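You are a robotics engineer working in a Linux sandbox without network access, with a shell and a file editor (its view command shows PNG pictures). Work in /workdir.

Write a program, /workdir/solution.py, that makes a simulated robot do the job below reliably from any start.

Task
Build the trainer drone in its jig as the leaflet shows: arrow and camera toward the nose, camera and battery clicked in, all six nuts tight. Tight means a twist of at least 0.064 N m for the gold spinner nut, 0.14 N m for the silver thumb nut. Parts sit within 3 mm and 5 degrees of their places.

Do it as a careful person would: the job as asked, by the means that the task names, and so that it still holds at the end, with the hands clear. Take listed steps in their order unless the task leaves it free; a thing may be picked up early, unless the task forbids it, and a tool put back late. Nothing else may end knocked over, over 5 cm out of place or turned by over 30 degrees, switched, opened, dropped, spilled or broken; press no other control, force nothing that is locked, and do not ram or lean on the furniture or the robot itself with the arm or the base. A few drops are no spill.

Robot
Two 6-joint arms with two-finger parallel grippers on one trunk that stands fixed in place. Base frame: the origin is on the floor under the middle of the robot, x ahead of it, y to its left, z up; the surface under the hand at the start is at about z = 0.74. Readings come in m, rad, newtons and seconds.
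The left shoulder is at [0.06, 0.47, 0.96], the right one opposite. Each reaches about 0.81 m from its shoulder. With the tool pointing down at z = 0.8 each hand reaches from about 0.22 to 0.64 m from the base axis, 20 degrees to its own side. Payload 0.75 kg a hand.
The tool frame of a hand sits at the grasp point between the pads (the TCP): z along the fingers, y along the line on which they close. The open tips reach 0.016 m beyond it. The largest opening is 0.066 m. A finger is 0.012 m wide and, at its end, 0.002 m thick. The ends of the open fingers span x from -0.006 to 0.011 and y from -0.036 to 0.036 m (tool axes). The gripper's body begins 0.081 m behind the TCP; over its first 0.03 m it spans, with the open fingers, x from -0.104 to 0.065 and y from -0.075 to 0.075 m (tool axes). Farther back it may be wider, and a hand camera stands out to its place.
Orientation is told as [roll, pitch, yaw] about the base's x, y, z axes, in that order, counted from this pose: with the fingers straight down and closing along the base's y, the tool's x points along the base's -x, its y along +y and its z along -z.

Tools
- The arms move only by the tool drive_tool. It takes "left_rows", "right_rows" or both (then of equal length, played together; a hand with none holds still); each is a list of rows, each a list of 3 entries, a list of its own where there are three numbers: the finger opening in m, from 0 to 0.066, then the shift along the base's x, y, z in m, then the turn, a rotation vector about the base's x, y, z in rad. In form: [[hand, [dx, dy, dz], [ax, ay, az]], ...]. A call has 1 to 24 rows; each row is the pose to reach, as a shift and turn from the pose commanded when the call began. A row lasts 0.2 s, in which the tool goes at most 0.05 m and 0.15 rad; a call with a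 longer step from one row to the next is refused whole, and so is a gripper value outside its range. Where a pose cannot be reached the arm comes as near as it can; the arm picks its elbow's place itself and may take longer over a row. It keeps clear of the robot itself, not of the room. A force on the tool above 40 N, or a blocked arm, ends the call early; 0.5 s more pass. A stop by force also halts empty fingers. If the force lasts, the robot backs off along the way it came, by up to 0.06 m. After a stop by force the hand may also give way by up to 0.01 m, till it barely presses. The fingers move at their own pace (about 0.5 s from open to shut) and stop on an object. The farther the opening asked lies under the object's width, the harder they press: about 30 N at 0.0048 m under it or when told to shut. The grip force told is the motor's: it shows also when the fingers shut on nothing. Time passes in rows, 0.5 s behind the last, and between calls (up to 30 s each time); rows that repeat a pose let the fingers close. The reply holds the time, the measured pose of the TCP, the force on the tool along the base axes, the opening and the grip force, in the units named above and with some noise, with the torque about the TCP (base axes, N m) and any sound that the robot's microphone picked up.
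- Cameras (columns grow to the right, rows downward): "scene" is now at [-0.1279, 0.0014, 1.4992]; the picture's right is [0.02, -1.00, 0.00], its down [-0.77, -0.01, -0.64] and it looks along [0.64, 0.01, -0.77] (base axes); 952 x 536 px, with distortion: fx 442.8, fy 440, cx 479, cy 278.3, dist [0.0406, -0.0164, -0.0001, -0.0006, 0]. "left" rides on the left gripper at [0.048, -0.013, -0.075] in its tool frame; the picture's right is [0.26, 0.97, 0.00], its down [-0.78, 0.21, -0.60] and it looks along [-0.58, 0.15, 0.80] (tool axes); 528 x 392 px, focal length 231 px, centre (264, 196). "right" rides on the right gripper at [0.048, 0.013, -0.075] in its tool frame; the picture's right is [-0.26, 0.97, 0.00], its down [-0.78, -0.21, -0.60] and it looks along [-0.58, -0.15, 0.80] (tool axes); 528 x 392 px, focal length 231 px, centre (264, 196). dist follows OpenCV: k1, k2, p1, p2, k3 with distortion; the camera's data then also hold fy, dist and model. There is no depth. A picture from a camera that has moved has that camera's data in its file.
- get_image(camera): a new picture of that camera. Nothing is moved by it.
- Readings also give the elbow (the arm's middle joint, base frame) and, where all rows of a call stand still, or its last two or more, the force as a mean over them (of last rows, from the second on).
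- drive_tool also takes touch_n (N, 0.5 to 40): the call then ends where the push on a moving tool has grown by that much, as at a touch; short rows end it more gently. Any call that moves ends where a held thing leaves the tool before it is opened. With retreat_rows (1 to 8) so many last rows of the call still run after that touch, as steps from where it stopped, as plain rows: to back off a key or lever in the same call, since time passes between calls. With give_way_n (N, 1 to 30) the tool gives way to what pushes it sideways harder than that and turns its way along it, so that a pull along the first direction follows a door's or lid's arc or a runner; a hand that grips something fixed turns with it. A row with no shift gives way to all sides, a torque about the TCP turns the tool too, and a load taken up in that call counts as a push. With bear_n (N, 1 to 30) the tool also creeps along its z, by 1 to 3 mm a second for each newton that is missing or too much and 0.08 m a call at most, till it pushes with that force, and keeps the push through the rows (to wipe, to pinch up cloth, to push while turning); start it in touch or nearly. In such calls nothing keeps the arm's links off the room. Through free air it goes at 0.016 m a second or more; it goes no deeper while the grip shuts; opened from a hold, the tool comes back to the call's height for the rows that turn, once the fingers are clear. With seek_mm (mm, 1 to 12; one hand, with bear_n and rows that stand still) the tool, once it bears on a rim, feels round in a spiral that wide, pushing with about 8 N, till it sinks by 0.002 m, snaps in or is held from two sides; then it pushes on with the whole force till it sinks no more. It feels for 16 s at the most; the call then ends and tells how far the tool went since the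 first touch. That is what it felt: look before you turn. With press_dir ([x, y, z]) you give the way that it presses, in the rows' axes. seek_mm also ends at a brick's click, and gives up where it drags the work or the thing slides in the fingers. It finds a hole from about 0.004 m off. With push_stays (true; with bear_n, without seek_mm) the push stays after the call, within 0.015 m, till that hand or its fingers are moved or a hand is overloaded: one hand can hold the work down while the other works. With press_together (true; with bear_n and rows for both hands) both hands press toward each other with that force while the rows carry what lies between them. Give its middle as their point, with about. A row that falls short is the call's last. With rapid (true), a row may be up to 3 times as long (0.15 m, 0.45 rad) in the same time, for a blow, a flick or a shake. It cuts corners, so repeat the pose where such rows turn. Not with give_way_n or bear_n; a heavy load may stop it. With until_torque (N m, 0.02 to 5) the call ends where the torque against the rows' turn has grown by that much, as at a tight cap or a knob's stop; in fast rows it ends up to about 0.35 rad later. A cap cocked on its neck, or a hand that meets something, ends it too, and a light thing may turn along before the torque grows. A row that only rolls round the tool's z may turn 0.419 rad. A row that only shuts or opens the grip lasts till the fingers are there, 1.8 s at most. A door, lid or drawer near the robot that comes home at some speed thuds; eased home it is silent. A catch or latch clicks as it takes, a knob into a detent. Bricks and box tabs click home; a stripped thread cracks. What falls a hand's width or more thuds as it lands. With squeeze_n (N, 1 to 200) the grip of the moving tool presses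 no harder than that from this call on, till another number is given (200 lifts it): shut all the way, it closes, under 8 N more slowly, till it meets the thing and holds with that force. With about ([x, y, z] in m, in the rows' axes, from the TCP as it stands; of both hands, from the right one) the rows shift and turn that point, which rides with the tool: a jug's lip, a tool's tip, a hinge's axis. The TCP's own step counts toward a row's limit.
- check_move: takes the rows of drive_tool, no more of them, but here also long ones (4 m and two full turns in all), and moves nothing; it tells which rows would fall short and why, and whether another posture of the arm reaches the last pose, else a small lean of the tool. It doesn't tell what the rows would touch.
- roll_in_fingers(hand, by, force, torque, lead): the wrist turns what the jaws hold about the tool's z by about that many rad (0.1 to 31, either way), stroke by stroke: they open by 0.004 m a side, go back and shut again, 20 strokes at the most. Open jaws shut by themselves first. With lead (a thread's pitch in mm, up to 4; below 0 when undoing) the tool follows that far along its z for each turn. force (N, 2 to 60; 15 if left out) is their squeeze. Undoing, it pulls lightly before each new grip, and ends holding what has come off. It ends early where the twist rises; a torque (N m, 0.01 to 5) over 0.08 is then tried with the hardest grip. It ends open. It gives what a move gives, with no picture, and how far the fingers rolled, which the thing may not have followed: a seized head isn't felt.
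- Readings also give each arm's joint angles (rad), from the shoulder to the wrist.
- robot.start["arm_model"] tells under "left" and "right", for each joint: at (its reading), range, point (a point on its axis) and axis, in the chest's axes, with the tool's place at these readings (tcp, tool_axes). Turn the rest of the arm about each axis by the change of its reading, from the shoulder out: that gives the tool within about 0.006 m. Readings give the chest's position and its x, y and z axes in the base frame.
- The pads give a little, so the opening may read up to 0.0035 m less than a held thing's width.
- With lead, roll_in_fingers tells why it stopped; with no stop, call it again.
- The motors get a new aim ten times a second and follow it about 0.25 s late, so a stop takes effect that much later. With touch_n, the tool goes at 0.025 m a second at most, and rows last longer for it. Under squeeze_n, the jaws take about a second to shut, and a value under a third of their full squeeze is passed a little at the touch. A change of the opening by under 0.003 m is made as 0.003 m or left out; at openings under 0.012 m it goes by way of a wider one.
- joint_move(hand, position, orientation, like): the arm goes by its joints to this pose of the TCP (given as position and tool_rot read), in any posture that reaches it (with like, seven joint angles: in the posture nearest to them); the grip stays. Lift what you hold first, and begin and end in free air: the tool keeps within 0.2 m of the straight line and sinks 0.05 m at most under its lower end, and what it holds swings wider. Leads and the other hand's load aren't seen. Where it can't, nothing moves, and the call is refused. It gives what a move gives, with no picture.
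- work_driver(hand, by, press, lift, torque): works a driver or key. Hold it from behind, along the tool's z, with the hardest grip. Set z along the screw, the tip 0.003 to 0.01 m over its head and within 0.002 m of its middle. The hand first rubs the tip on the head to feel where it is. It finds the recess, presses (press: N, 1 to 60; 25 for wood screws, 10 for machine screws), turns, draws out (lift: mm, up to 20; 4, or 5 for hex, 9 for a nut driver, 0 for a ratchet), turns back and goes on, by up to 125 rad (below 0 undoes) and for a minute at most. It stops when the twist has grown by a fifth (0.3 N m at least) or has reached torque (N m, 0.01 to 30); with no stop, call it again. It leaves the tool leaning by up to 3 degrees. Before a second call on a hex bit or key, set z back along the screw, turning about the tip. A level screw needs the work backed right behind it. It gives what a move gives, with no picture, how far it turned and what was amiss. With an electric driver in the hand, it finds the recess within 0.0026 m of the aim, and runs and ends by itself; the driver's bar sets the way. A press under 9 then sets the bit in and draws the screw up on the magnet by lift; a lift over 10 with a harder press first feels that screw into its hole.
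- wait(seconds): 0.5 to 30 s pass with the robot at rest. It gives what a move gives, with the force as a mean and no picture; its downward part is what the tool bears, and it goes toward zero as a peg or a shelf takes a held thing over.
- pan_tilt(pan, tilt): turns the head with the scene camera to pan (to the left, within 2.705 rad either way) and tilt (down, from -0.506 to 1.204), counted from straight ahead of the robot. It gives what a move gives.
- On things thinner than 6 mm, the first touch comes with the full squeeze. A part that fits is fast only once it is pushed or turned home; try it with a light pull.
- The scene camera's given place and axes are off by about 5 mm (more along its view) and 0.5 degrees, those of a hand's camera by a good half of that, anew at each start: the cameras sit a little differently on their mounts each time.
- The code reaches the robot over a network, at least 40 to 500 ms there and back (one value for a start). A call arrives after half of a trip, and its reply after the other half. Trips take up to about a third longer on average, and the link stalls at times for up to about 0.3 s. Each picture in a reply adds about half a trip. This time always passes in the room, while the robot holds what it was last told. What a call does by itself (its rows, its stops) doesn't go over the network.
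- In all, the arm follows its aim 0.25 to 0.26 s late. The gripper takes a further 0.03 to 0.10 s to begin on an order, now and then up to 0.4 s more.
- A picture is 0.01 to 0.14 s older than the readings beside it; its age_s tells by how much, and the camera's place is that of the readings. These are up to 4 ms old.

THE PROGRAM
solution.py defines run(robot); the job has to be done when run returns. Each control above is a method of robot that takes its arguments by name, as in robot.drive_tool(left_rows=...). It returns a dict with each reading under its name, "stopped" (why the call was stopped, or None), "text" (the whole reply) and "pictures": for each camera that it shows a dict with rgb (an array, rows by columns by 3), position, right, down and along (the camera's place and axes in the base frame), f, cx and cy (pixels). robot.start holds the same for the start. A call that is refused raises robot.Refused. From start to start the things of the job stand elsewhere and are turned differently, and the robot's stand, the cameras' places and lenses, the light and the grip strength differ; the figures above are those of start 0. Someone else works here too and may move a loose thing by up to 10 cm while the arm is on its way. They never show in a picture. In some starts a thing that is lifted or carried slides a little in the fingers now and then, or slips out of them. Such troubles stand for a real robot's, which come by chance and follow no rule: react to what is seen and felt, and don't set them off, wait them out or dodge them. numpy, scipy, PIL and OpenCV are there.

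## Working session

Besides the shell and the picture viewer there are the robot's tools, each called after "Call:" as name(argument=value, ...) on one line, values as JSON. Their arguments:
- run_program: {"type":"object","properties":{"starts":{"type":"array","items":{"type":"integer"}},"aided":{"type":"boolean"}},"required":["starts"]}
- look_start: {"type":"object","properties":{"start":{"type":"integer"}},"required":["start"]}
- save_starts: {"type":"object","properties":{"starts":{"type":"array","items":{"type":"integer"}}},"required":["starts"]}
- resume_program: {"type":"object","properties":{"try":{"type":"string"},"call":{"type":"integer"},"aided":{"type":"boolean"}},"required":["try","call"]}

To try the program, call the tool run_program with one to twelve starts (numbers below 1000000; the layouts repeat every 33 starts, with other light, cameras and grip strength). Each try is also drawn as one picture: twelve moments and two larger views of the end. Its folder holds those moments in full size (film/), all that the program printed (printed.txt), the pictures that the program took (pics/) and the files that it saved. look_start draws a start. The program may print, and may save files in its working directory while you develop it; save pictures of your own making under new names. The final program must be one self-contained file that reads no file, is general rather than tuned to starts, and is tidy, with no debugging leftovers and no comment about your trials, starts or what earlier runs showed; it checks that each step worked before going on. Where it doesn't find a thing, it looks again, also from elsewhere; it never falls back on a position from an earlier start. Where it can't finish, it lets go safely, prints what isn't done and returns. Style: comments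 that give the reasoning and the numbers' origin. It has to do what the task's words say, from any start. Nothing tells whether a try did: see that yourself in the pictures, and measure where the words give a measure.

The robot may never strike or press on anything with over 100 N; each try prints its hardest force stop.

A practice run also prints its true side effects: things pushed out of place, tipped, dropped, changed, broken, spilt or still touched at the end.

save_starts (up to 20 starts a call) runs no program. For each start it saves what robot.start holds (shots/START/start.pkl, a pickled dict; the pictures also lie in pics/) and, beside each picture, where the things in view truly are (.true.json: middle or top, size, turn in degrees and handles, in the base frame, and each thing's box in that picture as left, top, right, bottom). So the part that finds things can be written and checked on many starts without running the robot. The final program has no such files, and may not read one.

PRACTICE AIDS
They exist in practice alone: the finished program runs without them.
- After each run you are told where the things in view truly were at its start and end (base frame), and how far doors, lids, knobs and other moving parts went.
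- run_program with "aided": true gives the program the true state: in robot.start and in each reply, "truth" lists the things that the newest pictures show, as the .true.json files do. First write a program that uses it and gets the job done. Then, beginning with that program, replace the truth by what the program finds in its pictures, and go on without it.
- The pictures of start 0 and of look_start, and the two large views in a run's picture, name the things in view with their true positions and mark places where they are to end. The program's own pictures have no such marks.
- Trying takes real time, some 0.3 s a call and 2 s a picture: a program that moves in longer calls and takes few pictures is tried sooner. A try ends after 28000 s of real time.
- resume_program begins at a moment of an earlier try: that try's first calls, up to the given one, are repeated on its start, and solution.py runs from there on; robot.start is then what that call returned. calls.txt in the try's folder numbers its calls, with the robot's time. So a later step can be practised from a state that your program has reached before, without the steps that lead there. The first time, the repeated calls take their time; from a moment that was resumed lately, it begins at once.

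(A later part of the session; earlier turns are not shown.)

```bash
cd /workdir/dev; cat calib.py bench.py
```

```text
from hand import *
from scipy.optimize import least_squares
#--
FLAT = np.array([0.01, 0.01, 0.002, 0.015, 0.015, 0.2])


def fit_mount(hand, shots):
    """Finds where the camera truly sits from the outlines of the fingertips, which move by a known amount."""
    views, outlines = [shot.bare(hand.told_mount) for shot in shots], []
    for view in views:
        o = Outline(view, view.fingers, np.eye(4), [], 100)
        # Only the straight last 34 mm of a finger are modelled well.
        o.weight = o.weight * (o.points[:, 2] > -18 * MM)
        o.search(24)
        outlines.append(o)
    steps = np.arange(-8, 8.1) * MM
    shifts = np.stack(np.meshgrid(steps, steps, steps), -1).reshape(-1, 3)
    score = -0.5 * (norm(shifts) / 0.003) ** 2
    for o in outlines:
        k = o.weight > 0
        moves = shifts @ o.jacobian(o.points, 0)[k, :3].T
        score += (o.worth[k] * np.exp(-0.5 * ((o.found[k] - moves[..., None]) / 2) ** 2)).max(2).sum(1)
    T, stiffness = pose(None, shifts[score.argmax()]), np.diag(1 / np.array([0.003] * 3 + [0.006] * 3) ** 2)
    for reach in (5, 4, 3, 2, 2):
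        H, g = stiffness.copy(), -stiffness @ np.r_[T[:3, 3], turn_of(T)]
        for view in views:
            o = Outline(view, view.fingers, T, [], 300)
            o.search(reach)
            points, spread = apply(T, o.points), 0.4 * reach
            miss, trust = o.pull(points, spread)
            J = o.jacobian(points, T[:3, 3])
            w = trust * o.weight * (o.points[:, 2] > -18 * MM) * min(1.0, o.step / 6) / spread ** 2
            H += J.T @ (J * w[:, None])
            g += J.T @ (miss * w)
        d = np.linalg.solve(H, g)
        T = shifted(turned(T, rot(d[3:]), T[:3, 3]), d[:3])
    return inv(T) @ hand.told_mount


# How large the errors of an arm may be: the large joints are off by a degree, the wrist's by three.
ARM_ERRORS = np.array([0.025, 0.012, 0.015, 0.06, 0.06, 0.06] + [0.003] * 3 + [0.0015] * 3 + [0.005] * 3)


def fit_arms(hands, sightings, guess):
    """Calibrates the arms so that all sightings of the jig agree, and returns the jig's pose.

    A sighting is a hand, its joints' readings and the jig's pose in the frame of its camera.
    guess is where the scene camera saw the jig.
    """
    def misses(x):
        for hand, errors in zip(hands, x[3:].reshape(-1, 15)):
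            hand.calibrate(errors.copy())
        back = inv(pose(rot_z(x[2]), (x[0], x[1], TABLE)))
        E = np.array([back @ hand.tool_at(q + hand.offsets) @ hand.mount @ seen for hand, q, seen in sightings])
        # A sighting is good to some 0.5 mm and 3 mrad, the scene camera to 8 mm and 6 mrad.
        return np.r_[E[:, :3, 3].ravel() / 0.0005, Rotation.from_matrix(E[:, :3, :3]).as_rotvec().ravel() / 0.003,
                     x[3:] / np.tile(ARM_ERRORS, len(hands)), (x[:3] - first[:3]) / (0.008, 0.008, 0.006)]

    first = np.r_[guess[:2, 3], yaw_of(guess), np.concatenate([hand.errors for hand in hands])]
    x = least_squares(misses, first, x_scale=0.01, max_nfev=8).x
    x = least_squares(misses, x, x_scale=0.01, max_nfev=8, loss='soft_l1', f_scale=2.0).x
    return pose(rot_z(x[2]), (x[0], x[1], TABLE))


def park(hand):
    """The joints with the hand drawn in beside the bench, out of the scene camera's and the other hand's way."""
    return hand.joints_for(pose(tool_turn(0.3 * MIRROR[hand.side], 0), SHOULDER[hand.side] + (0.22, 0, 0.03)))


def bearing(hand, point):
    return math.atan2(*(point[:2] - SHOULDER[hand.side][:2])[::-1])


def outlook(hand, target, distance, R, uv, lowest):
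    """The joints for a look at a point: the tool turned by R, and leaning out as far as the reach demands."""
    out = bearing(hand, target)
    for lean in np.arange(0, 1.2, 0.05):
        T = hand.viewpoint(target, distance, rot(lean * np.array([math.sin(out), -math.cos(out), 0])) @ R, uv)
        q = hand.joints_for(T)
        if reachable(q) and q[2] > 0.8 and T[2, 3] > lowest:
            return q
    return None


# Looks at the jig that turn every joint: heading, lean and roll (rad), distance (m), and the fingers' opening.
JIG_LOOKS = [(0, 0.45, 0, 0.30, WIDEST), (-0.7, 0.45, 0.2, 0.26, WIDEST), (-1.4, 0.2, -0.3, 0.26, 0.03),
             (0, 0.75, 0, 0.24, WIDEST), (0, 0.3, 0, 0.20, 0.045), (0.7, 0.45, -0.2, 0.26, WIDEST),
             (1.4, 0.2, 0.3, 0.26, 0.03), (0.3, 0.9, 0, 0.32, WIDEST)]


def calibrate(hands, guess):
    """Has each hand look at the jig from all round. Returns the jig's pose and the pictures."""
    jig, seen, taken = guess, [], []
    for hand in hands:
        s, middle, shots = MIRROR[hand.side], jig[:3, 3] + 0.02 * UP, []
        for heading, lean, roll, distance, opening in JIG_LOOKS:
            R = rot_z(bearing(hand, middle) + s * heading) @ rot_y(-lean) @ rot_x(s * roll) @ DOWN
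            q = outlook(hand, middle, distance, R, (264, 90), TABLE + 0.12)
            if q is None:
                continue
            hand.opening = opening
            hand.follow(hand.swing(q))
            shot = hand.look()
            shots.append(shot)
            hand.white = np.median([x.table for x in shots if x.table is not None], 0).astype(np.float32)
            for x in shots:
                x.white = hand.white
            guesses = [jig] + [T for _, T in Finder(shot).guesses(JIG, np.eye(3), jig[:2, 3], 0.16, 2)]
            T, match, _ = max((fit([shot], JIG.shape, T, [], [0.02] * 3 + [0.08] * 3, (10, 6, 3, 2)) for T in guesses),
                              key=lambda found: found[1])
            if match > 0.5:
                seen.append((hand, shot.joints, inv(shot.T) @ T))
                jig = fit_arms(hands, seen, guess)
        if sum(h is hand for h, _, _ in seen) < 3:
            raise Trouble(f'the {hand.side} hand does not see the jig')
        hand.mount, hand.opening = fit_mount(hand, shots), WIDEST
        jig = fit_arms(hands, seen, guess)
        taken += shots
        hand.follow(hand.swing(park(hand)))
    for shot in taken:
        shot.place()
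    return jig, taken
from calib import *
#--


class Part:
    def __init__(self, kind, T, match=1.0):
        self.kind, self.T, self.match = kind, T, match

    @property
    def body(self):
        return self.kind.shape, self.T

    @property
    def middle(self):
        return apply(self.T, self.kind.shape.middle)

    @property
    def foot(self):
        """How high its lowest corner is above the table."""
        return apply(self.T, np.vstack([self.kind.shape.a, self.kind.shape.b]))[:, 2].min() - TABLE

    def sunk_in(self, other, depth):
        """The share of this part that lies deeper than depth in another."""
        if norm(self.middle - other.middle) > self.kind.shape.radius + other.kind.shape.radius:
            return 0.0
        return (other.kind.shape.distance(apply(inv(other.T) @ self.T, self.kind.shape.core)) < -depth).mean()

    def clashes(self, other):
        """Whether two sightings take up the same room, so that one of them is false."""
        if other.kind not in KIT or self.kind not in KIT:
            return self.sunk_in(other, 1.5 * MM) > 0.4
        twins = self.kind is other.kind and norm(self.middle - other.middle) < 0.3 * self.kind.shape.radius
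        return twins or max(self.sunk_in(other, -1.5 * MM), other.sunk_in(self, -1.5 * MM)) > 0.3


def nearby(parts, point, radius):
    return [part.body for part in parts if norm(part.middle - point) < radius + part.kind.shape.radius]


def best_views(views, kind, T, count):
    """The views that show most of a part, and largest."""
    points, middle = apply(T, kind.shape.core), apply(T, kind.shape.middle)
    worth = np.array([v.shows(v.pixels(points)).mean() ** 2 * v.f / norm(v.eye - middle) for v in views])
    return [views[i] for i in np.argsort(-worth)[:count] if worth[i] > 0.35 * worth.max()]


def slid(T, kind, view, lift):
    """A pose moved along a view's line of sight, so that it lies higher by lift and looks much the same."""
    ray = view.eye - apply(T, kind.shape.middle)
    return shifted(T, ray * lift / ray[2])


def leeway(kind, raised=False):
    """How far a lying part may be from a guess: flat on the table, unless it may lie on other things."""
    return np.array([0.01, 0.01, 0.008, 0.12, 0.12, 0.2]) if kind.slants or raised else FLAT


def agreement(views, kind, T, others):
    """How well a pose matches in each view, allowing for the millimetre or two by which the views disagree."""
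    fits = [fit([view], kind.shape, T, others, [0.0015] * 3 + [0.02] * 3, (3, 2), 150) for view in views]
    return sum(match * length for _, match, length in fits) / max(1e-6, sum(length for _, _, length in fits))


def look_for(kind, views, turns, near, span, others, lifts=(0,)):
    """The best fit of a kind that lies within span of a sighting, and higher than that by one of the lifts."""
    views = best_views(views, kind, near, 3)
    middle = apply(near, kind.shape.middle)
    patch = views[0].cropped(middle, span + 1.2 * kind.shape.radius) if views else None
    if patch is None:
        return Part(kind, near, 0.0)
    finder, sd = Finder(patch), leeway(kind, len(lifts) > 1)
    lift = middle[2] - apply(kind.resting(near[:3, :3]), kind.shape.middle)[2]
    guesses = [guess for R in turns for guess in finder.guesses(kind, R, middle[:2], span + 0.8 * kind.shape.radius, 4, lift)]
    guesses = [near] + [T for _, T in sorted(guesses, key=lambda guess: -guess[0])
                        if norm(apply(T, kind.shape.middle) - middle) < 1.5 * span + 0.3 * kind.shape.radius][:4]
    fits = sorted((fit(views[:1], kind.shape, T, others, sd, (5, 2), 150) for T in guesses), key=lambda x: -x[1])
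    found = []
    for T, match, _ in fits[:3]:
        if match > 0.85 * fits[0][1] and all(gap(T, part.T)[1] > 0.3 for part in found):
            T = max((fit(views, kind.shape, slid(T, kind, views[0], dz), others, sd, (6, 3), 100) for dz in lifts),
                    key=lambda x: x[1])[0]
            found.append(Part(kind, T, agreement(views, kind, T, others)))
    return max(found, key=lambda part: part.match, default=Part(kind, near, 0.0))


def recognise(kind, wanted, finder, views, turns, centre, span, known):
    """Spots parts of a kind in one picture, checks them in the others, and returns the best that are new."""
    parts = [part for part in known if part.kind in KIT]
    fixtures = [part for part in known if part.kind not in KIT]
    apart = 0.5 if kind.shape.radius > 0.05 else 9
    guesses = sorted((guess for R in turns for guess in finder.guesses(kind, R, centre, span, 4 * wanted + 2, apart=apart)),
                     key=lambda guess: -guess[0])
    sightings = []
    for _, T in guesses[:4 * wanted + 4]:
        T, match, _ = fit([finder.view], kind.shape, T, nearby(parts, T[:3, 3], 0.1), leeway(kind), (4, 2), 150)
        if match > 0.3 and not any(Part(kind, T).clashes(other) for other in parts):
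            sightings.append(Part(kind, T, match))
    tried, checked, found = [], [], []
    for seen in sorted(sightings, key=lambda part: -part.match):
        sure = sum(part.match > kind.sure + 0.05 for part in checked) >= wanted
        if sure or len(tried) > 2 * wanted or any(seen.clashes(other) for other in tried + checked):
            continue
        lifts = (0, 0.007, 0.014, 0.021) if kind.slants else (0, 0.008) if any(
            seen.sunk_in(other, -0.01) > 0 for other in fixtures) else (0,)
        part = look_for(kind, views, turns, seen.T, 0.015, nearby(parts, seen.middle, 0.1), lifts)
        tried.append(seen)
        rivals = [other for other in checked if part.clashes(other)]
        if (part.foot > -(8 if kind.slants else 4) * MM and all(part.match > other.match for other in rivals)
                and not any(part.clashes(other) for other in known)):
            checked = [other for other in checked if other not in rivals] + [part]
    return sorted((part for part in checked if part.match > kind.sure), key=lambda part: -part.match)[:wanted]


def scene_view(robot):
    picture = robot.get_image(camera='scene')['pictures']['scene']
    return View(picture, table_colour(View(picture, 1.0)))


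def spot(kind, view, centre, span, sd):
    """The best fit of a large thing in one picture."""
    fits = [fit([view], kind.shape, T, [], sd, (12, 6, 3, 2)) for _, T in Finder(view).guesses(kind, UPRIGHT[0], centre, span, 5)]
    T, match, _ = max(fits, key=lambda x: x[1], default=(None, 0, 0))
    return Part(kind, T, match) if match > kind.sure else None


class Bench:
    """What is known of the things on the bench."""

    def __init__(self, robot):
        self.robot, self.hands = robot, [Hand(robot, side) for side in SHOULDER]
        self.fixtures, self.loose, self.built, self.last_seen = [], [], [], {}

    @property
    def things(self):
        return self.fixtures + self.built + self.loose

    def missing(self, kind):
        return KIT.get(kind, 1) - sum(part.kind is kind for part in self.things)

    def set_up(self):
        """Finds the jig and the leaflet, and calibrates both arms and the scene camera on the jig."""
        for hand in self.hands:
            hand.sync(park(hand))
        for pan, tilt in ((0, 0.9), (0.15, 1.0), (-0.15, 0.8)):
            self.robot.pan_tilt(pan=pan, tilt=tilt)
            scene = scene_view(self.robot)
            seen = spot(JIG, scene, (0.45, 0), (0.3, 0.45), FLAT)
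            if seen:
                break
        else:
            raise Trouble('the jig is not to be seen')
        self.jig, _ = calibrate(self.hands, seen.T)
        self.scene_error = self.jig @ inv(seen.T)
        scene.T = self.scene_error @ scene.T
        leaflet = spot(LEAFLET, scene, (0.8, 0), (0.25, 0.6), [0.03, 0.03, 0.003, 0.01, 0.03, 0.1])
        self.fixtures = [Part(JIG, self.jig)] + [leaflet] * bool(leaflet)

    def sweep(self, hand, stagger=0.0):
        """Pictures from 0.27 m of all of the bench that a hand reaches."""
        s, shots = MIRROR[hand.side], []
        hand.opening = WIDEST
        for x, y in [(x, 0.36) for x in np.arange(0.27, 0.73, 0.09)] + [(0.66, 0.05), (0.38, 0.05), (0.28, 0.05)]:
            q = outlook(hand, np.array([x + stagger, -s * (y + stagger), TABLE]), 0.27, tool_turn(0.2 * s, 0), (264, 70), TABLE + 0.14)
            if q is not None:
                hand.follow(hand.swing(q))
                shots.append(hand.look())
        hand.follow(hand.swing(park(hand)))
        return shots

    def take_stock(self, kinds, pictures, shots, centre, span):
        """Looks through pictures for the missing parts of some kinds, as they usually lie and then as if fallen."""
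        for fallen in (False, True):
            for picture in pictures:
                finder = None
                for kind in kinds:
                    turns = kind.falls if fallen else kind.rests
                    if self.missing(kind) > 0 and turns:
                        finder = finder or Finder(picture)
                        finder.explained = picture.mask([p.body for p in self.things if p.kind in KIT or p.kind is LEAFLET])
                        found = recognise(kind, self.missing(kind), finder, shots, turns, centre, span, self.things)
                        (self.loose if kind in KIT else self.fixtures).extend(found)

    def survey(self, stagger=0.0):
        shots = [shot for hand in self.hands for shot in self.sweep(hand, stagger)]
        scene = scene_view(self.robot)
        scene.T = self.scene_error @ scene.T
        self.take_stock(list(KIT) + [RACK, PEG_BOARD], [scene] + shots, shots, (0.52, 0), (0.32, 0.72))
```

```bash
cd /workdir/dev; cat plan.py work.py
```

```text
from bench import *
#--
HOVER = 0.05
# The jig is screwed to the bench this far behind its front edge. Before that edge stands the robot's own deck.
BENCH_FRONT = 0.243
OWN_DECK = Shape([box(0, 195, -800, 800, 700, 840, BLACK)]), np.eye(4)


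def skin(low, high, spacing):
    """Points all over the sides and the first end of a four-sided loft."""
    low, high = np.array(low, float), np.array(high, float)
    u, v, w = (np.linspace(0, 1, int(length / spacing) + 2) for length in (
        norm(high[1] - high[0]), norm(high[3] - high[0]), norm(high[0] - low[0])))
    u, v, w = (x.reshape(-1, 1) for x in np.meshgrid(u, v, w))
    c = low[:, None] * (1 - w) + high[:, None] * w
    points = (c[0] * (1 - u) + c[1] * u) * (1 - v) + (c[3] * (1 - u) + c[2] * u) * v
    return points[((u % 1 == 0) | (v % 1 == 0) | (w == 0)).ravel()] * MM


def hand_points():
    """Points on the hand in the tool's frame, and with which finger each moves (1, -1, or 0 for none).

    The blocks are the rail, the unused camera, the wrist and the hand's camera, each grown by 3 mm.
    """
    rings = [[(x0, y0, z), (x1, y0, z), (x1, y1, z), (x0, y1, z)] for z, x0, x1, y0, y1 in FINGER_SECTIONS]
    finger = np.vstack([skin(a, b, spacing) for a, b, spacing in zip(rings, rings[1:], (4.5, 7, 9, 10))])
    blocks = np.vstack([skin(*([(x0, -y, z), (x1, -y, z), (x1, y, z), (x0, y, z)] for z in (z0, z1)), spacing)
                        for x0, x1, y, z0, z1, spacing in ((-40, 28, 78, -72, -108, 9), (-107, -52, 24, -78, -133, 9),
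                                                           (-38, 38, 33, -108, -200, 20), (34, 62, 26, -61, -89, 9))])
    sides = np.r_[np.ones(len(finger)), -np.ones(len(finger)), np.zeros(len(blocks))]
    return np.vstack([finger, finger * (1, -1, 1), blocks]).astype(np.float32), sides.astype(np.float32)


HAND, FINGER_SIDE = hand_points()
CORNERS = np.unique((HAND @ np.array([(x, y, z) for x in (-2, -1, -0.3, 0.3, 1, 2) for y in (-0.3, 0.3) for z in (1,)]).T).argmax(0))


def hand_at(tools, openings, some=slice(None)):
    """The hand's points for a stack of tool poses."""
    tools = np.asarray(tools, np.float32)
    spread = np.multiply.outer(np.broadcast_to(openings, len(tools)) / 2, FINGER_SIDE[some]).astype(np.float32)
    return HAND[some] @ tools[:, :3, :3].transpose(0, 2, 1) + tools[:, None, :3, 3] + spread[..., None] * tools[:, None, :3, 1]


class Room:
    """A map of how high things stand on the bench, in cells of 1 mm. Hands come and go from above."""

    CORNER, CELLS = np.array([0.1, -0.8]), np.array([950, 1600])

    def __init__(self, bodies):
        self.maps = {0: np.full(self.CELLS, TABLE, np.float32)}
        for shape, T in bodies + [OWN_DECK]:
            for (low, high, _, _), normals, offsets in zip(shape.solids, shape.normals, shape.offsets):
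                corners = apply(T, np.vstack([low, high]))
                cells = np.rint((corners[:, :2] - self.CORNER) / MM).astype(np.int32)
                (i0, j0), (i1, j1) = np.clip([cells.min(0), cells.max(0) + 1], 0, self.CELLS)
                if i0 == i1 or j0 == j1:
                    continue
                inside = np.zeros((i1 - i0, j1 - j0), np.uint8)
                cv2.fillConvexPoly(inside, cv2.convexHull((cells - (i0, j0))[:, ::-1].astype(np.int32)), 1)
                x, y = np.ogrid[i0:i1, j0:j1]
                x, y, top = x * MM + self.CORNER[0] - T[0, 3], y * MM + self.CORNER[1] - T[1, 3], corners[:, 2].max()
                for n, offset in zip(normals @ T[:3, :3].T, offsets):
                    if n[2] > 0.2:
                        top = np.minimum(top, T[2, 3] + (offset - n[0] * x - n[1] * y) / n[2])
                patch = self.maps[0][i0:i1, j0:j1]
                np.maximum(patch, top * inside, out=patch)

    def headroom(self, points, margin):
        """The least height of each set of points above all that lies within margin (mm) of them."""
        if margin not in self.maps:
            self.maps[margin] = cv2.dilate(self.maps[0], cv2.getStructuringElement(cv2.MORPH_ELLIPSE, (2 * margin + 1,) * 2))
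        i, j = (np.clip((points[..., k] - np.float32(self.CORNER[k] - MM / 2)) * np.float32(1 / MM), 0, self.CELLS[k] - 1)
                .astype(np.int32) for k in (0, 1))
        return (points[..., 2] - self.maps[margin][i, j]).min(-1)


class Grips:
    """All ways to hold a kind: the tool's poses in the part's frame, turned round each hold's closing axis."""

    def __init__(self, kind):
        rows = []
        for centre, axis, width, cost in kind.holds:
            ahead = -UP if abs(axis[2]) < 0.5 else np.array([1.0, 0, 0])
            for angle in np.radians(np.arange(-180, 180, 6)):
                z = rot(axis * angle) @ ahead
                R = np.column_stack([np.cross(axis, z), axis, z])
                if any((lie @ z)[2] < -0.45 for lie in kind.rests + kind.falls if abs(lie[2] @ axis) < 0.5) or z[2] < -0.45:
                    rows.append((pose(R, centre - R @ PAD), centre, width, cost))
        T, centre, width, cost = (np.array(column) for column in zip(*rows))
        # The open fingers and the rest of the hand have to keep off the part itself.
        free = np.ones(len(T), bool)
        for first in range(0, len(T), 100):
            points = hand_at(T[first:first + 100], width[first:first + 100] + 6 * MM)
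            for ball, normals, offsets in zip(kind.shape.balls, kind.shape.normals, kind.shape.offsets):
                grip, point = np.nonzero(((points - ball[:3].astype(np.float32)) ** 2).sum(-1) < (ball[3] + MM) ** 2)
                free[first + grip[(points[grip, point] @ normals.T - offsets).max(1) < 0.3 * MM]] = False
        self.T, self.centre, self.width, self.cost = T[free], centre[free], width[free], cost[free]


GRIPS = {}


def grips_of(kind):
    if kind not in GRIPS:
        GRIPS[kind] = Grips(kind)
    return GRIPS[kind]


def strain(hand, tools):
    """A cost for how near each pose takes the arm to its limits; infinite beyond them."""
    q = hand.joints_for(tools)
    slack = np.minimum(q - LOWEST, HIGHEST - q) / (0.2, 0.08, 0.35, 0.3, 0.3, 0.15)
    return np.where(reachable(q), (np.maximum(0, 1 - slack) ** 2).sum(-1), np.inf)


def ease(hand, kind, T, exact=False):
    """The cost of each grip on a part at pose T, the things round it aside.

    Where the place has to be exact, it also counts how flat the camera looks at it, and whether the camera shows
    the points that have to fit.
    """
    grips = grips_of(kind)
    tools = T @ grips.T
    cost = np.full(len(tools), np.inf)
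    k = np.flatnonzero((tools[:, 2, 2] < -0.5) & (abs(tools[:, 2, 1]) < 0.6) & ((grips.cost < ROUGH) | (not exact)))
    k = k[hand_at(tools[k], grips.width[k], CORNERS)[..., 2].min(1, initial=9) > TABLE - 0.5 * MM]
    tools = tools[k]
    above = tools + np.outer(np.r_[UP, 0], [0, 0, 0, max(HOVER, exact * (kind.entry + 0.015))])
    flat = 1 - unit(tools[:, :3, :3] @ (hand.mount[:3, 3] - PAD))[:, 2]
    cost[k] = (grips.cost[k] / 2 + np.maximum(strain(hand, tools), strain(hand, above))
               + 1.5 * (1 + tools[:, 2, 2]) + (1.5 if exact else 0.5) * flat)
    if exact:
        seen = ((kind.mates - grips.T[k, None, :3, 3]) @ grips.T[k, :3, :3] - hand.mount[:3, 3]) @ hand.mount[:3, :3]
        u, v = (seen[..., axis] / np.maximum(seen[..., 2], MM) * 231 for axis in (0, 1))
        # The shut fingers fill the picture from 35 px above its middle down, but for the gap between them.
        hidden = (abs(u) > 250) | (v < -185) | ((v > -35 + 0.3 * abs(u)) & (abs(u) > 20))
        cost[k] += 1.2 * hidden.mean(1)
    return cost


def crowding(room, tools, width):
    """A cost for how near the hand, its fingers open by 4 mm a side or shut, comes to things; infinite if it touches."""
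    cost = np.zeros(len(tools))
    for first in range(0, len(tools), 100):
        k = slice(first, first + 100)
        points = np.hstack([hand_at(tools[k], width[k] + 8 * MM), hand_at(tools[k], width[k], slice(0, 2 * (FINGER_SIDE > 0).sum(), 2))])
        cost[k] = sum(price * (room.headroom(points, margin) < -0.5 * MM) for margin, price in ((3, 1.0), (6, 0.4), (10, 0.15)))
        cost[k][room.headroom(points, 1) < -0.5 * MM] = np.inf
    return cost


def cheapest(kind, cost, places, batch=60, most=900):
    """The grip that costs least once the crowding at some places, each a room and the part's pose in it, is added."""
    grips, best, pick = grips_of(kind), np.inf, None
    order = np.argsort(cost)[:most]
    order = order[np.isfinite(cost[order])]
    for first in range(0, len(order), batch):
        k = order[first:first + batch]
        total = cost[k]
        for room, T in places:
            k, total = k[total < best], total[total < best]
            total = total + crowding(room, T @ grips.T[k], grips.width[k])
        if len(k) and total.min() < best:
            best, pick = total.min(), k[total.argmin()]
    return best, pick


class Move:
    """One carry: a hand takes a part with a grip and sets it down at a pose."""

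    def __init__(self, cost, hand, grip, goal, final):
        self.cost, self.hand, self.grip, self.goal, self.final = cost, hand, grip, goal, final


def direct(hands, part, seats, room, penalty):
    """The best way to take a part straight to one of its seats."""
    moves = []
    for hand in hands:
        take = ease(hand, part.kind, part.T) + penalty
        for seat in seats:
            cost, grip = cheapest(part.kind, take + ease(hand, part.kind, seat, True), [(room, part.T), (room, seat)])
            moves.append(Move(cost, hand, grip, seat, True))
    return min(moves, key=lambda move: move.cost)


def resting_places(kind, room, jig, count=10):
    """Free spots of the bench, spread out and as near as may be to where both hands reach, each with a cost."""
    spots = np.stack(np.meshgrid(np.arange(0.26, 0.62, 0.01), np.arange(-0.45, 0.451, 0.01)), -1).reshape(-1, 2)
    far = np.max([norm(spots - shoulder[:2]) for shoulder in SHOULDER.values()], 0)
    outline = np.vstack([kind.shape.a[::len(kind.shape.a) // 40 + 1], kind.shape.core])
    places = []
    for R in kind.rests:
        lying = np.array([kind.resting(rot_z(yaw) @ R) for yaw in np.radians(np.arange(0, 360, 30 if kind.fold < 2 else 15))])
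        free, roomy = np.zeros((2, len(spots), len(lying)), bool)
        for k, T in enumerate(lying):
            points = (apply(T, outline) * (1, 1, 0) + np.pad(spots, ((0, 0), (0, 1)), constant_values=TABLE)[:, None])
            feet = apply(T, kind.shape.a)
            front = spots[:, 0] + feet[feet[:, 2] < TABLE + 0.5 * MM, 0].min()
            free[:, k] = (room.headroom(points, 6) > -0.5 * MM) & (front > jig[0, 3] - BENCH_FRONT + 0.025)
            roomy[:, k] = room.headroom(points, 20) > -0.5 * MM
        worth = np.where(free.any(1), 0.3 * free.mean(1) + 0.2 * (free & roomy).mean(1) - 3 * far, -np.inf)
        for _ in range(count):
            i = worth.argmax()
            places += [(shifted(T, (*spots[i], 0)), 0.3 * ~ok) for T, ok in zip(lying[free[i]], roomy[i][free[i]])]
            worth[norm(spots - spots[i]) < 0.055] = -np.inf
    return places


def by_relay(hands, part, seats, room, jig, penalty):
    """The best first carry of a way that sets the part down on the bench and takes it up anew.

    Where one such stop is not enough, it is the carry that brings the part nearest to being taken on.
    """
    kind, ways = part.kind, []
    take = {hand: ease(hand, kind, part.T) + penalty for hand in hands}
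    give = {(hand, i): ease(hand, kind, seat, True) for hand in hands for i, seat in enumerate(seats)}
    grips = grips_of(kind)
    for table, poses in ((take, [part.T] * len(hands)), (give, seats * len(hands))):
        for cost, T in zip(table.values(), poses):
            k = np.flatnonzero(np.isfinite(cost))
            cost[k] += crowding(room, T @ grips.T[k], grips.width[k])
    give = {hand: np.min([cost for (h, _), cost in give.items() if h is hand], 0) for hand in hands}
    onward = min(hands, key=lambda hand: give[hand].min())
    for T, tight in resting_places(kind, room, jig):
        here = {hand: ease(hand, kind, T) for hand in hands}
        first, second = (min(((table[hand] + here[hand]).min(), k) for k, hand in enumerate(hands)) for table in (take, give))
        stuck = 8 + 5 * norm(T[:2, 3] - SHOULDER[onward.side][:2]) + 2 * (T[2, 2] < 0.9)
        ways.append((first[0] + min(second[0], stuck) + tight, tight, stuck, T, here))
    best = Move(np.inf, None, None, None, False)
    for bound, tight, stuck, T, here in sorted(ways, key=lambda way: way[0]):
        if bound >= best.cost - 0.1:
            break
        onward_cost = min(min(cheapest(kind, give[hand] + here[hand], [(room, T)], most=120)[0] for hand in hands), stuck)
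        for hand in hands:
            cost, grip = cheapest(kind, take[hand] + here[hand], [(room, T)], most=120)
            if cost + onward_cost + tight < best.cost:
                best = Move(cost + onward_cost + tight, hand, grip, T, False)
    return best


def next_move(hands, part, seats, room, jig, penalty=0.0):
    """A stop on the way costs time and adds a chance of dropping the part, which is worth about 1.5."""
    straight = direct(hands, part, seats, room, penalty)
    if straight.cost < 3.0:
        return straight
    stop = by_relay(hands, part, seats, room, jig, penalty)
    return straight if straight.cost < stop.cost + 1.5 else stop


def seats_in(jig):
    """The leaflet's steps in their order, each a kind and where it goes. The jig's x runs to the tail."""
    def at(x, y, z, degrees=0):
        return jig @ pose(rot_z(math.radians(degrees)), np.array([x, y, z]) * MM)

    arms, clamp = DECK + PLATE, DECK + PLATE + BAR
    tray, prop = clamp + TUBE, arms + MOTOR
    motors = {d: MOTOR_X * rot_z(math.radians(d))[:2, 0] for d in (45, -45, 135, -135)}
    return ([(BOTTOM, at(0, 0, DECK))]
            + [(GREY_ARM if abs(d) < 90 else RED_ARM, at(0, 0, arms, d)) for d in motors]
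            + [(CLAMP_PLATE, at(0, 0, clamp)), (CAMERA, at(SOCKET_X, 0, arms)), (BOARD, at(0, 0, clamp + 2)), (TRAY, at(0, 0, tray))]
            + [(THUMB_NUT, at(x, 0, tray + PLATE)) for x in (STUD_X, -STUD_X)] + [(BATTERY, at(0, 0, tray + PLATE))]
            + [(BLUE_PROP if d in (45, -135) else WHITE_PROP, at(*xy, prop)) for d, xy in motors.items()]
            + [(SPINNER, at(*xy, prop + HUB)) for xy in motors.values()])


def alike(kind, seat):
    """All poses in which a part does as well as in a seat. A propeller or a nut may be turned anyhow."""
    count = kind.fold if kind.fold in (1, 2) else 24
    return [seat @ pose(rot_z(2 * math.pi * k / count)) for k in range(count)]
from plan import *
#--


def raised(hand, T, level):
    """The joints with the tool lifted to a level, and drawn in as far as the reach demands."""
    inward = unit((SHOULDER[hand.side] - T[:3, 3]) * (1, 1, 0))
    for pull in np.arange(0, 0.15, 0.01) if level > T[2, 3] else ():
        q = hand.joints_for(shifted(T, UP * (level - T[2, 3]) + pull * inward))
        if reachable(q):
            return q
    return hand.joints_for(T)


def clearance(hand, room, path):
    """How high the hand and its load pass over things along a path of joint angles."""
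    tools = np.array([hand.tool_at(q) for q in path])
    points = hand_at(tools, max(hand.width, hand.opening))
    if hand.load:
        shape = hand.load.kind.shape
        load = apply(hand.load.T, np.vstack([shape.a, (shape.a + shape.b) / 2, shape.core]))
        points = np.hstack([points, load @ tools[:, :3, :3].transpose(0, 2, 1) + tools[:, None, :3, 3]])
    return room.headroom(points, 10).min()


def route(hand, room, goal):
    """A way to a pose: straight up, across at the lowest level that clears all by 25 mm, and straight down."""
    start, best, path = hand.T, -np.inf, None
    for level in TABLE + np.arange(0.05, 0.34, 0.02):
        up, over = raised(hand, start, level), raised(hand, goal, level)
        across = hand.swing(over, up)
        free = clearance(hand, room, np.vstack([up, across]))
        if free > best:
            best, path = free, [hand.line(hand.tool_at(up), 0.15), across, hand.line(goal, 0.15, hand.tool_at(over))]
        if free > 0.025:
            break
    return np.vstack(path)


class Worker(Bench):
    """Carries parts about the bench."""

    def room(self, but=None):
        return Room([part.body for part in self.things if part is not but])

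    def rest(self, hands):
        for hand in hands:
            if np.abs(hand.q - park(hand)).max() > 0.1:
                hand.follow(route(hand, self.room(), hand.tool_at(park(hand))))

    def travel(self, hand, goal):
        self.rest(other for other in self.hands if other is not hand)
        if not hand.synced:
            hand.go(hand.tool_at(raised(hand, hand.T, TABLE + 0.14)))
            hand.sync()
        if hand.follow(route(hand, self.room(), goal)):
            raise Trouble('the hand was stopped on its way')

    def overlook(self, hand, point, distance, headings=(0.5, -0.5)):
        """Pictures of a point from above, from its two sides."""
        room, shots = self.room(), []
        for heading in headings:
            for d in distance + np.arange(0, 0.16, 0.02):
                q = outlook(hand, point, d, tool_turn(bearing(hand, point) + heading, 0), (264 + 150 * heading, 80), TABLE)
                if q is not None and clearance(hand, room, [q]) > 0.025:
                    self.travel(hand, hand.tool_at(q))
                    shots.append(hand.look())
                    break
        return shots

    def around(self, part):
        return nearby([other for other in self.things if other is not part], part.middle, 0.08)

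    def inspect(self, hand, part):
        """Measures a loose part closely."""
        kind, others = part.kind, self.around(part)
        hand.opening = WIDEST
        shots = self.overlook(hand, part.middle, max(0.15, 2.5 * kind.shape.radius))
        seen = look_for(kind, shots, [part.T[:3, :3]], part.T, 0.01, others, (0, 0.004))
        level, tilt = kind.levelled(seen.T)
        log('inspect', kind.name, show(inv(part.T) @ seen.T), seen.match, 'foot', seen.foot * 1e3, 'tilt', math.degrees(tilt))  #D
        if tilt < 0.2 and shots:
            level = fit(shots, kind.shape, level, others, [0.003] * 3 + [0.002, 0.002, 0.05], (4, 3, 2))[0]
            flat = Part(kind, level, agreement(shots, kind, level, others))
            log('   flat', flat.match, 'foot', flat.foot * 1e3)  #D
            seen = flat if flat.match > seen.match - 0.03 else seen
        for shot in shots: note('inspect ' + kind.name, shot, [seen.body], others)  #D
        if seen.match < kind.sure - 0.1:
            self.lose(part, f'the {kind.name} is no longer where it was')
        part.T, part.match = seen.T, seen.match

    def lose(self, part, why):
        if part in self.loose:
            self.loose.remove(part)
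        self.last_seen[part.kind] = part.middle
        raise Trouble(why)

    def search(self, kind):
        """Looks for a missing part round where it was last seen, and then all over the bench."""
        if kind in self.last_seen:
            point = self.last_seen.pop(kind) * (1, 1, 0) + TABLE * UP
            hand = self.nearest(point)
            hand.opening = WIDEST
            shots = self.overlook(hand, point, 0.3, (0.5, 0, -0.5))
            self.take_stock([kind], shots, shots, point[:2], 0.15)
        for stagger in (0.03, -0.03):
            if self.missing(kind):
                self.rest(self.hands)
                self.survey(stagger)

    def nearest(self, point):
        return min(self.hands, key=lambda hand: norm(point - SHOULDER[hand.side]))

    def take(self, hand, part, grip):
        kind, grips, others = part.kind, grips_of(part.kind), self.around(part)
        hold, width, first, shots = grips.T[grip], grips.width[grip], part.T, []

        def look():
            shots.append(hand.look())
            part.T, match, length = fit(shots, kind.shape, part.T, others, [1.5 * MM, 1.5 * MM, MM, 0.003, 0.003, 0.02], (4, 3, 2), prior=first)
            log('refit', show(inv(first) @ part.T), match, length)  #D
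            note('refit ' + kind.name, shots[-1], [part.body], others)  #D
            if agreement(shots[-1:], kind, part.T, others) < 0.5 * part.match:
                hand.go(shifted(hand.T, HOVER * UP))
                self.lose(part, f'the {kind.name} is no longer where it was')

        hand.opening = min(WIDEST, width + 0.03)
        self.travel(hand, shifted(part.T @ hold, HOVER * UP))
        look()
        room = self.room(part)
        hand.opening = min(WIDEST, width + next((spare for spare in (0.018, 0.013) if room.headroom(
            hand_at([part.T @ hold], width + spare), 3)[0] > -0.5 * MM), 0.008))
        hand.follow(hand.line(part.T @ hold, 0.06), free=False)
        look()
        hand.settle(part.T @ hold, MM, 2, PAD, MM)
        log('grasp miss', show(inv(part.T @ hold) @ hand.T))  #D
        hand.set_opening(0, 5)
        log('closed', hand.width * 1e3, 'of', width * 1e3, show(inv(part.T @ hold) @ hand.T))  #D
        # The fingers draw the part to the middle between them.
        held = inv(hand.T) @ part.T
        held[1, 3] -= apply(held, grips.centre[grip])[1]
        self.loose.remove(part)
        hand.load, hand.expected = Part(kind, held), held
        hand.go(shifted(hand.T, HOVER * UP), 0.06, free=False)
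        self.weigh_up(hand, hand.look())

    def weigh_up(self, hand, shot):
        """Measures how the load lies in the fingers. It turns most easily about the line on which they close."""
        load, view, fingers = hand.load, shot.bare(hand.mount), [(shot.fingers, np.eye(4))]
        sd = np.array([0.7 * MM, 0.3 * MM, 0.7 * MM, 0.005, 0.008, 0.015])

        def tried(T, doubt, reaches):
            return fit([view], load.kind.shape, T, fingers, sd * doubt, reaches, 200, pivot=apply(inv(T), PAD))[:2]

        T, match = tried(hand.expected, 1, (4, 3, 2))
        d = lambda T: show(pose(T[:3, :3] @ hand.expected[:3, :3].T, apply(T @ inv(hand.expected), PAD) - PAD))  #D
        log('in hand', d(T), match, hand.width * 1e3)  #D
        if match < load.match - 0.02:
            starts = [turned(hand.expected, rot_y(angle), PAD) for angle in (-0.14, -0.08, -0.04, 0.04, 0.08, 0.14)]
            slid, better = max((tried(start, (1, 1, 1, 2, 3, 2), (6, 3, 2)) for start in starts), key=lambda x: x[1])
            log('   slid', d(slid), better)  #D
            if better > match + 0.02:
                T, match, hand.expected = slid, better, slid
        note('held ' + load.kind.name, view, [(load.kind.shape, T)], fingers)  #D
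        load.T, load.match = T, match
```

```bash
cd /workdir/dev; cat build.py dlog.py x3.py x4.py; cat ../tmp/nv.py
```

```text
from work import *
#--


class Search:
    """Where a hole may yet be, given that the pictures place it to a millimetre and that it was not under past tries."""

    def __init__(self):
        steps = np.arange(-16, 17) * 0.25 * MM
        self.places = np.stack(np.meshgrid(steps, steps), -1)
        self.odds = (1 + (norm(self.places) / (1.5 * MM)) ** 2) ** -2.5

    def aim(self):
        # The hand lands within about 0.7 mm of its aim.
        return np.r_[self.places.reshape(-1, 2)[cv2.GaussianBlur(self.odds, (0, 0), 3).argmax()], 0]

    def rule_out(self, place):
        self.odds = self.odds * (1 - 0.8 * np.exp(-(norm(self.places - place[:2]) / MM) ** 4))


class Builder(Worker):
    def host(self, kind, seat):
        if kind.host:
            return next(part for part in self.things if part.kind is kind.host)
        return min((part for part in self.built if part.kind in (RED_ARM, GREY_ARM)), key=lambda part: norm(part.middle - seat[:3, 3]))

    def drone(self):
        return Shape([solid for part in self.fixtures[:1] + self.built
                      for solid in moved(part.kind.shape.solids, inv(self.jig) @ part.T)])

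    def sight(self, hand, host, error):
        """Looks at the load and at the part that takes it. Returns how that appears shifted from this posture."""
        shot, load = hand.look(), hand.load
        self.weigh_up(hand, shot)
        shot.covered = shot.covered | cv2.dilate(shot.mask([(load.kind.shape, shot.tool @ load.T)]), np.ones((5, 5), np.uint8))
        drone, site = self.drone(), apply(shot.tool @ load.T, load.kind.mates.mean(0))
        T, match, length = fit([shot], drone, error @ self.jig, [], [1.5 * MM, 1.5 * MM, MM] + [0.003] * 3, (5, 3, 2), 400,
                               prior=self.jig, pivot=apply(inv(self.jig), site))
        error = T @ inv(self.jig)
        others = [(part.kind.shape, error @ part.T) for part in self.fixtures[:1] + self.built if part is not host]
        H, match2, length2 = fit([shot], host.kind.shape, error @ host.T, others, [0.4 * MM] * 2 + [0.1 * MM, 0.001, 0.001, 0.004], (2, 2))
        log('sight', show(pose(error[:3, :3], apply(error, site) - site)), match, length, 'host', show(inv(error @ host.T) @ H), match2, length2)  #D
        note('sight', shot, [(load.kind.shape, shot.tool @ load.T), (host.kind.shape, H)], others + [(shot.fingers, shot.tool)])  #D
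        return H @ inv(host.T)

    def engage(self, hand, seat, depth):
        """Brings the load onto its pins or between its walls, and down by depth. Returns the seat as the hand sees it."""
        load, search, error = hand.load, Search(), np.eye(4)
        kind, host = load.kind, self.host(load.kind, seat)

        def tool(height, aside=0):
            return shifted(error @ seat, height * UP + aside) @ inv(load.T)

        def offset():
            return apply(hand.T @ load.T, kind.mates) - apply(error @ seat, kind.mates)

        self.travel(hand, tool(kind.entry + 0.015))
        error = self.sight(hand, host, error)
        hand.go(tool(kind.entry + 0.004), 0.05)
        error = self.sight(hand, host, error)
        for attempt in range(30):
            aside = search.aim()
            above = tool(kind.entry + 0.004, aside)
            hand.follow(np.vstack([hand.line(above, 0.04), hand.line(tool(kind.entry - depth, aside), 0.03, above)]), free=False)
            log('peck', attempt, aside[:2] * 1e3, (offset() - kind.entry * UP).ravel().round(4) * 1e3)  #D
            if offset()[:, 2].max() < kind.entry - 2 * MM or attempt % 4 == 3:
                error = self.sight(hand, host, error)
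                log('seen', (offset() - kind.entry * UP).ravel().round(4) * 1e3)  #D
                if offset()[:, 2].max() < kind.entry - 2 * MM:
                    return error @ seat
            search.rule_out(offset().mean(0))
        raise Trouble(f'the {kind.name} does not go in')

    def insert(self, hand, seat):
        load = hand.load
        kind = load.kind
        seen = self.engage(hand, seat, min(kind.entry + 0.003, 0.009))
        mark(self, 'engaged')  #D
        if kind in (CAMERA, BATTERY):
            for newtons in (8, 14, 20, 26, 32):
                if hand.press(newtons):
                    break
            self.weigh_up(hand, hand.look())
        elif kind.entry > 0.006:
            hand.go(shifted(seen, -0.003 * UP) @ inv(load.T), 0.04, free=False)
            log('down', show(inv(seen) @ hand.T @ load.T))  #D
        self.let_go(hand)
        self.check(hand, Part(kind, seat), seat)

    def check(self, hand, part, seat):
        kind = part.kind
        hand.go(shifted(hand.T, HOVER * UP), 0.06)
        hand.opening = WIDEST
        shots = self.overlook(hand, part.middle, max(0.15, 2.2 * kind.shape.radius))
        drone = self.drone()
        for shot in shots:
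            T = fit([shot], drone, self.jig, [part.body], [2 * MM] * 3 + [0.005] * 3, (5, 3, 2), 400, pivot=apply(inv(self.jig), part.middle))[0]
            shot.T = self.jig @ inv(T) @ shot.T
        others = [(drone, self.jig)]
        free, better, _ = max((fit(shots, kind.shape, shifted(seat, lift * UP), others, [3 * MM] * 3 + [0.06] * 3, (8, 5, 3, 2))
                               for lift in (0, kind.entry)), key=lambda x: x[1])
        part.T, match, _ = fit(shots, kind.shape, seat, others, [0.7 * MM, 0.7 * MM, 0.1 * MM, 0.001, 0.001, 0.03], (4, 3, 2), pivot=kind.mates.mean(0))
        log('PLACED', kind.name, show(inv(seat) @ part.T), match, 'free', show(inv(seat) @ free), better)  #D
        for shot in shots: note('check ' + kind.name, shot, [part.body], others)  #D
        if better > match + 0.03 and norm(apply(free, kind.mates) - apply(part.T, kind.mates)).max() > 2.5 * MM:
            self.loose.append(Part(kind, free))
            raise Trouble(f'the {kind.name} does not sit down')
        self.built.append(part)

    def let_go(self, hand):
        hand.set_opening(hand.width + 0.012, 4)
        hand.load = None

    def set_down(self, hand, goal):
        load = hand.load
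        self.travel(hand, shifted(goal, 0.025 * UP) @ inv(load.T))
        self.weigh_up(hand, hand.look())
        hand.go(shifted(goal, -0.003 * UP) @ inv(load.T), 0.04, free=False)
        log('set down', show(inv(goal) @ hand.T @ load.T))  #D
        self.let_go(hand)
        self.loose.append(Part(load.kind, goal))
        hand.go(shifted(hand.T, HOVER * UP), 0.06)

    def carry(self, kind, seat):
        """Takes a part of a kind one carry further. Returns whether it is then in its seat."""
        if not any(part.kind is kind for part in self.loose):
            self.search(kind)
        part = min((part for part in self.loose if part.kind is kind), key=lambda part: norm(part.middle - seat[:3, 3]))
        move = next_move(self.hands, part, alike(kind, seat), self.room(part), self.jig)
        hand = move.hand or self.nearest(part.middle)
        self.inspect(hand, part)
        move = next_move(self.hands, part, alike(kind, seat), self.room(part), self.jig)
        log('move', kind.name, move.hand.side, move.cost, move.final, show(move.goal), 'hold', grips_of(kind).centre[move.grip] * 1e3)  #D
        if move.hand is not hand:
            self.inspect(move.hand, part)
        self.take(move.hand, part, move.grip)
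        self.move = move  #D
        mark(self, 'held')  #D
        (self.insert if move.final else self.set_down)(move.hand, move.goal)
        return move.final

    def build(self):
        for kind, seat in seats_in(self.jig)[len(self.built):]:
            mark(self, 'step')  #D
            if kind.host:
                host = self.host(kind, seat)
                seat = host.T @ inv(next((T for k, T in seats_in(self.jig) if k is kind.host), self.jig)) @ seat if kind.host.fold == 1 else seat
            for attempt in range(8):
                try:
                    if self.carry(kind, seat):
                        break
                except Trouble as trouble:
                    log('TROUBLE', trouble)  #D
                    if any(hand.load for hand in self.hands): raise  #D
"""development only: logging, overlay pictures, checkpoints"""
import numpy as np,pickle,sys,time,math
class S: calls=0;n=0;on=False;truth={};clock=0;pics=True;stop=None
def show(T):
    from geo import turn_of
    return '['+' '.join(f'{x*1e3:.1f}' for x in T[:3,3])+' | '+' '.join(f'{math.degrees(x):.1f}' for x in turn_of(T))+']'
def log(*a):
    if S.on: print(f'{S.calls:4d}',*[f'{x:.2f}' if isinstance(x,float) else np.round(x,3) if isinstance(x,np.ndarray) else x for x in a],flush=True)
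def note(tag,view,bodies,others=[]):
    if not(S.on and S.pics): return
    S.n+=1;import copy
    v=dict(rgb=view.rgb,white=view.white,T=view.T,f=view.f,centre=view.centre,size=view.size)
    import os;os.makedirs('notes',exist_ok=True)
    from parts import KIT,JIG,RACK,PEG_BOARD,LEAFLET
    names={id(k.shape):k.name for k in list(KIT)+[JIG,RACK,PEG_BOARD,LEAFLET]}
    enc=lambda L:[(names.get(id(s)) or s.solids,T) for s,T in L]
    pickle.dump((v,enc(bodies),enc(others)),open(f'notes/{S.calls:04d}_{S.n:04d}_{tag.replace(" ","-")}.pkl','wb'))
class P(pickle.Pickler):
    def persistent_id(s,o):
        if type(o).__name__=='Kind': return ('kind',o.name)
        if type(o).__name__=='Proxy': return ('robot',0)
class U(pickle.Unpickler):
    def persistent_load(s,p):
        from parts import KIT,JIG,RACK,PEG_BOARD,LEAFLET
        return s.robot if p[0]=='robot' else {k.name:k for k in list(KIT)+[JIG,RACK,PEG_BOARD,LEAFLET]}[p[1]]
class Done(BaseException): pass
def mark(b,tag):
    if not S.on: return
    import os;os.makedirs('marks',exist_ok=True)
    P(open(f'marks/{S.calls}.pkl','wb')).dump(b);log('MARK',tag,f'clock {S.clock:.0f} cpu {time.process_time():.0f}')
    if S.stop and S.stop(b,tag): raise Done
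def restore(path,robot):
    u=U(open(path,'rb'));u.robot=robot;S.calls=int(path.split('/')[-1][:-4]);return u.load()
class Proxy:
    def __init__(s,r): s.r=r;s.start=r.start;s.Refused=r.Refused;s.f=open('replies.txt','w')
    def __getattr__(s,name):
        def call(**k):
            S.calls+=1
            try: o=getattr(s.r,name)(**k)
            except s.r.Refused as e: log('REFUSED',name,e);raise
            S.clock=o.get('clock',S.clock)
            if o.get('truth'): S.truth=o['truth']
            if name!='get_image': s.f.write(f'--- {S.calls} {name} { {a:b for a,b in k.items() if "rows" not in a} }\n{o["text"]}\n');s.f.flush()
            if o.get('stopped'): log('STOP',name,o['stopped'])
            for l in o['text'].split('\n'):
                if 'heard' in l: log('SOUND',l)
            return o
        return call
from build import *
import dlog,traceback,contextlib,time,os
np.set_printoptions(precision=4,suppress=True,linewidth=200)
def run(robot,resume=None,stop=None,then=None):
    dlog.S.on=True;dlog.S.stop=stop;robot=dlog.Proxy(robot)
    with contextlib.redirect_stdout(open('out.txt','w')):
        try:
            if resume: b=dlog.restore('/workdir/runs/'+resume,robot);b.__dict__.setdefault('last_seen',{})
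            else:
                b=Builder(robot);b.set_up();b.survey()
                log('missing',[k.name for k in KIT if b.missing(k)])
            (then or Builder.build)(b)
        except dlog.Done: pass
        except Exception: print(traceback.format_exc())
from build import *
import dlog
def strokes(hands,room,kind,seat,height,width):
    angles=np.radians(np.arange(200,-200,-4));best=(0,)
    for hand in hands:
        for lean in np.radians(np.arange(-42,57,6)):
          for head in (0,math.pi):
            R=tool_turn(head,lean);hold=pose(R,height*UP-R@PAD)
            tools=np.array([pose(rot_z(a),seat[:3,3])@hold for a in angles]);q=hand.joints_for(tools)
            ok=strain(hand,tools)<1.0
            k=np.flatnonzero(ok);ok[k]=(room.headroom(hand_at(tools[k],width+.006),1)>0)&(room.headroom(hand_at(tools[k],width),1)>0)
            run=0
            for i in range(len(angles)):
                run=0 if not ok[i] else run+1 if run and abs(q[i]-q[i-1]).max()<.2 else 1
                if run>best[0]: best=(run,hand,math.degrees(lean),tools[i-run+1:i+1])
    return best
def nut(b,hand,seat,name):
    hand.look();t=[t for t in dlog.S.truth if name in t['name'] and norm(np.array(t['centre'][:2])-seat[:2,3])<.02]
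    return t and (t[0]['centre'],t[0]['yaw'],t[0]['tilt'])
def screw(b,hand,kind,seat,height,width,name,N,squeeze=None):
    n,h,lean,tools=strokes([hand],b.room(),kind,seat,height,width);log('strokes',n*4-4,h.side,lean)
    hand.opening=width+.008;b.travel(hand,tools[0]);q=hand.joints_for(tools);log(q[0],q[-1]);log(nut(b,hand,seat,name))
    q=q[np.r_[np.arange(0,len(q)-1,2),len(q)-1]]
    for k in range(N):
        hand.set_opening(0,3,**({'squeeze_n':squeeze(k)} if squeeze else {}));w=hand.width
        hand.follow(q[1:],free=False);e=(hand.q-q[-1])*1e3;r=hand.reply;tq=np.array(r[hand.side+'_ft_torque']);f=np.array(r[hand.side+'_wrist_force']);g=r[hand.side+'_grip_force'];z=hand.reading[:3,2]
        hand.set_opening(width+.007,3);x=nut(b,hand,seat,name)
        log(k,w*1e3,g,e.round(0),'tz',round(float(tq@z),3),f,x);hand.follow(q[-2::-1],free=False)
        if k%5==4: mark(b,'stroke')
def first(b):
    hand=b.move.hand;seat=b.move.goal;b.let_go(hand);hand.go(shifted(hand.T,.03*UP));log(nut(b,hand,seat,'thumb'))
    screw(b,hand,THUMB_NUT,seat,.0115,.0196,'thumb',30,lambda k:10)

def second(b):
    hand=b.move.hand;seat=b.move.goal;hand.go(shifted(hand.T,.03*UP))
    screw(b,hand,THUMB_NUT,seat,.0115,.0196,'thumb',34,lambda k:10 if k<22 else 15 if k<25 else 20 if k<28 else 25 if k<31 else 200)
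"""nv.py run cols size(auto crop px or scale) patterns... -> tmp/m.png"""
import sys;sys.path.insert(0,'/workdir/dev')
from dbg import *;from parts import *
K={k.name:k.shape for k in list(KIT)+[JIG,RACK,PEG_BOARD,LEAFLET]}
def loadnote(f):
    d,B,O=pickle.load(open(f,'rb'));v=View.__new__(View);v.__dict__.update(d);v.covered=np.zeros(v.rgb.shape[:2],np.uint8)
    dec=lambda L:[(K[s] if isinstance(s,str) else Shape(s),T) for s,T in L]
    return v,dec(B),dec(O)
if __name__=='__main__':
    run=glob.glob(f'/workdir/runs/{sys.argv[1]}*')[0];sc=float(sys.argv[3]);ims=[]
    for pat in sys.argv[4:]:
        if '-' in pat and pat.replace('-','').isdigit():
            a,b=map(int,pat.split('-'));F=[f for f in sorted(glob.glob(run+'/notes/*')) if a<=int(f.split('/')[-1][:4])<=b]
        else: F=sorted(glob.glob(f'{run}/notes/*{pat}*'))
        for f in F:
            v,B,O=loadnote(f);n=f.split('/')[-1][:-4];crop=None
            if sc>20 and B:
                uv=v.pixels(apply(B[0][1],np.vstack([B[0][0].a,B[0][0].b])));c=np.r_[np.maximum(uv.min(0)-30,0),np.minimum(uv.max(0)+30,v.size)].astype(int)
                if min(c[2]-c[0],c[3]-c[1])>10: crop=c
            ims.append(draw(v,B,sc,crop,O,n[:4]+n[9:]))
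    mont(ims,'/workdir/tmp/m.png',int(sys.argv[2]));print(len(ims))
```

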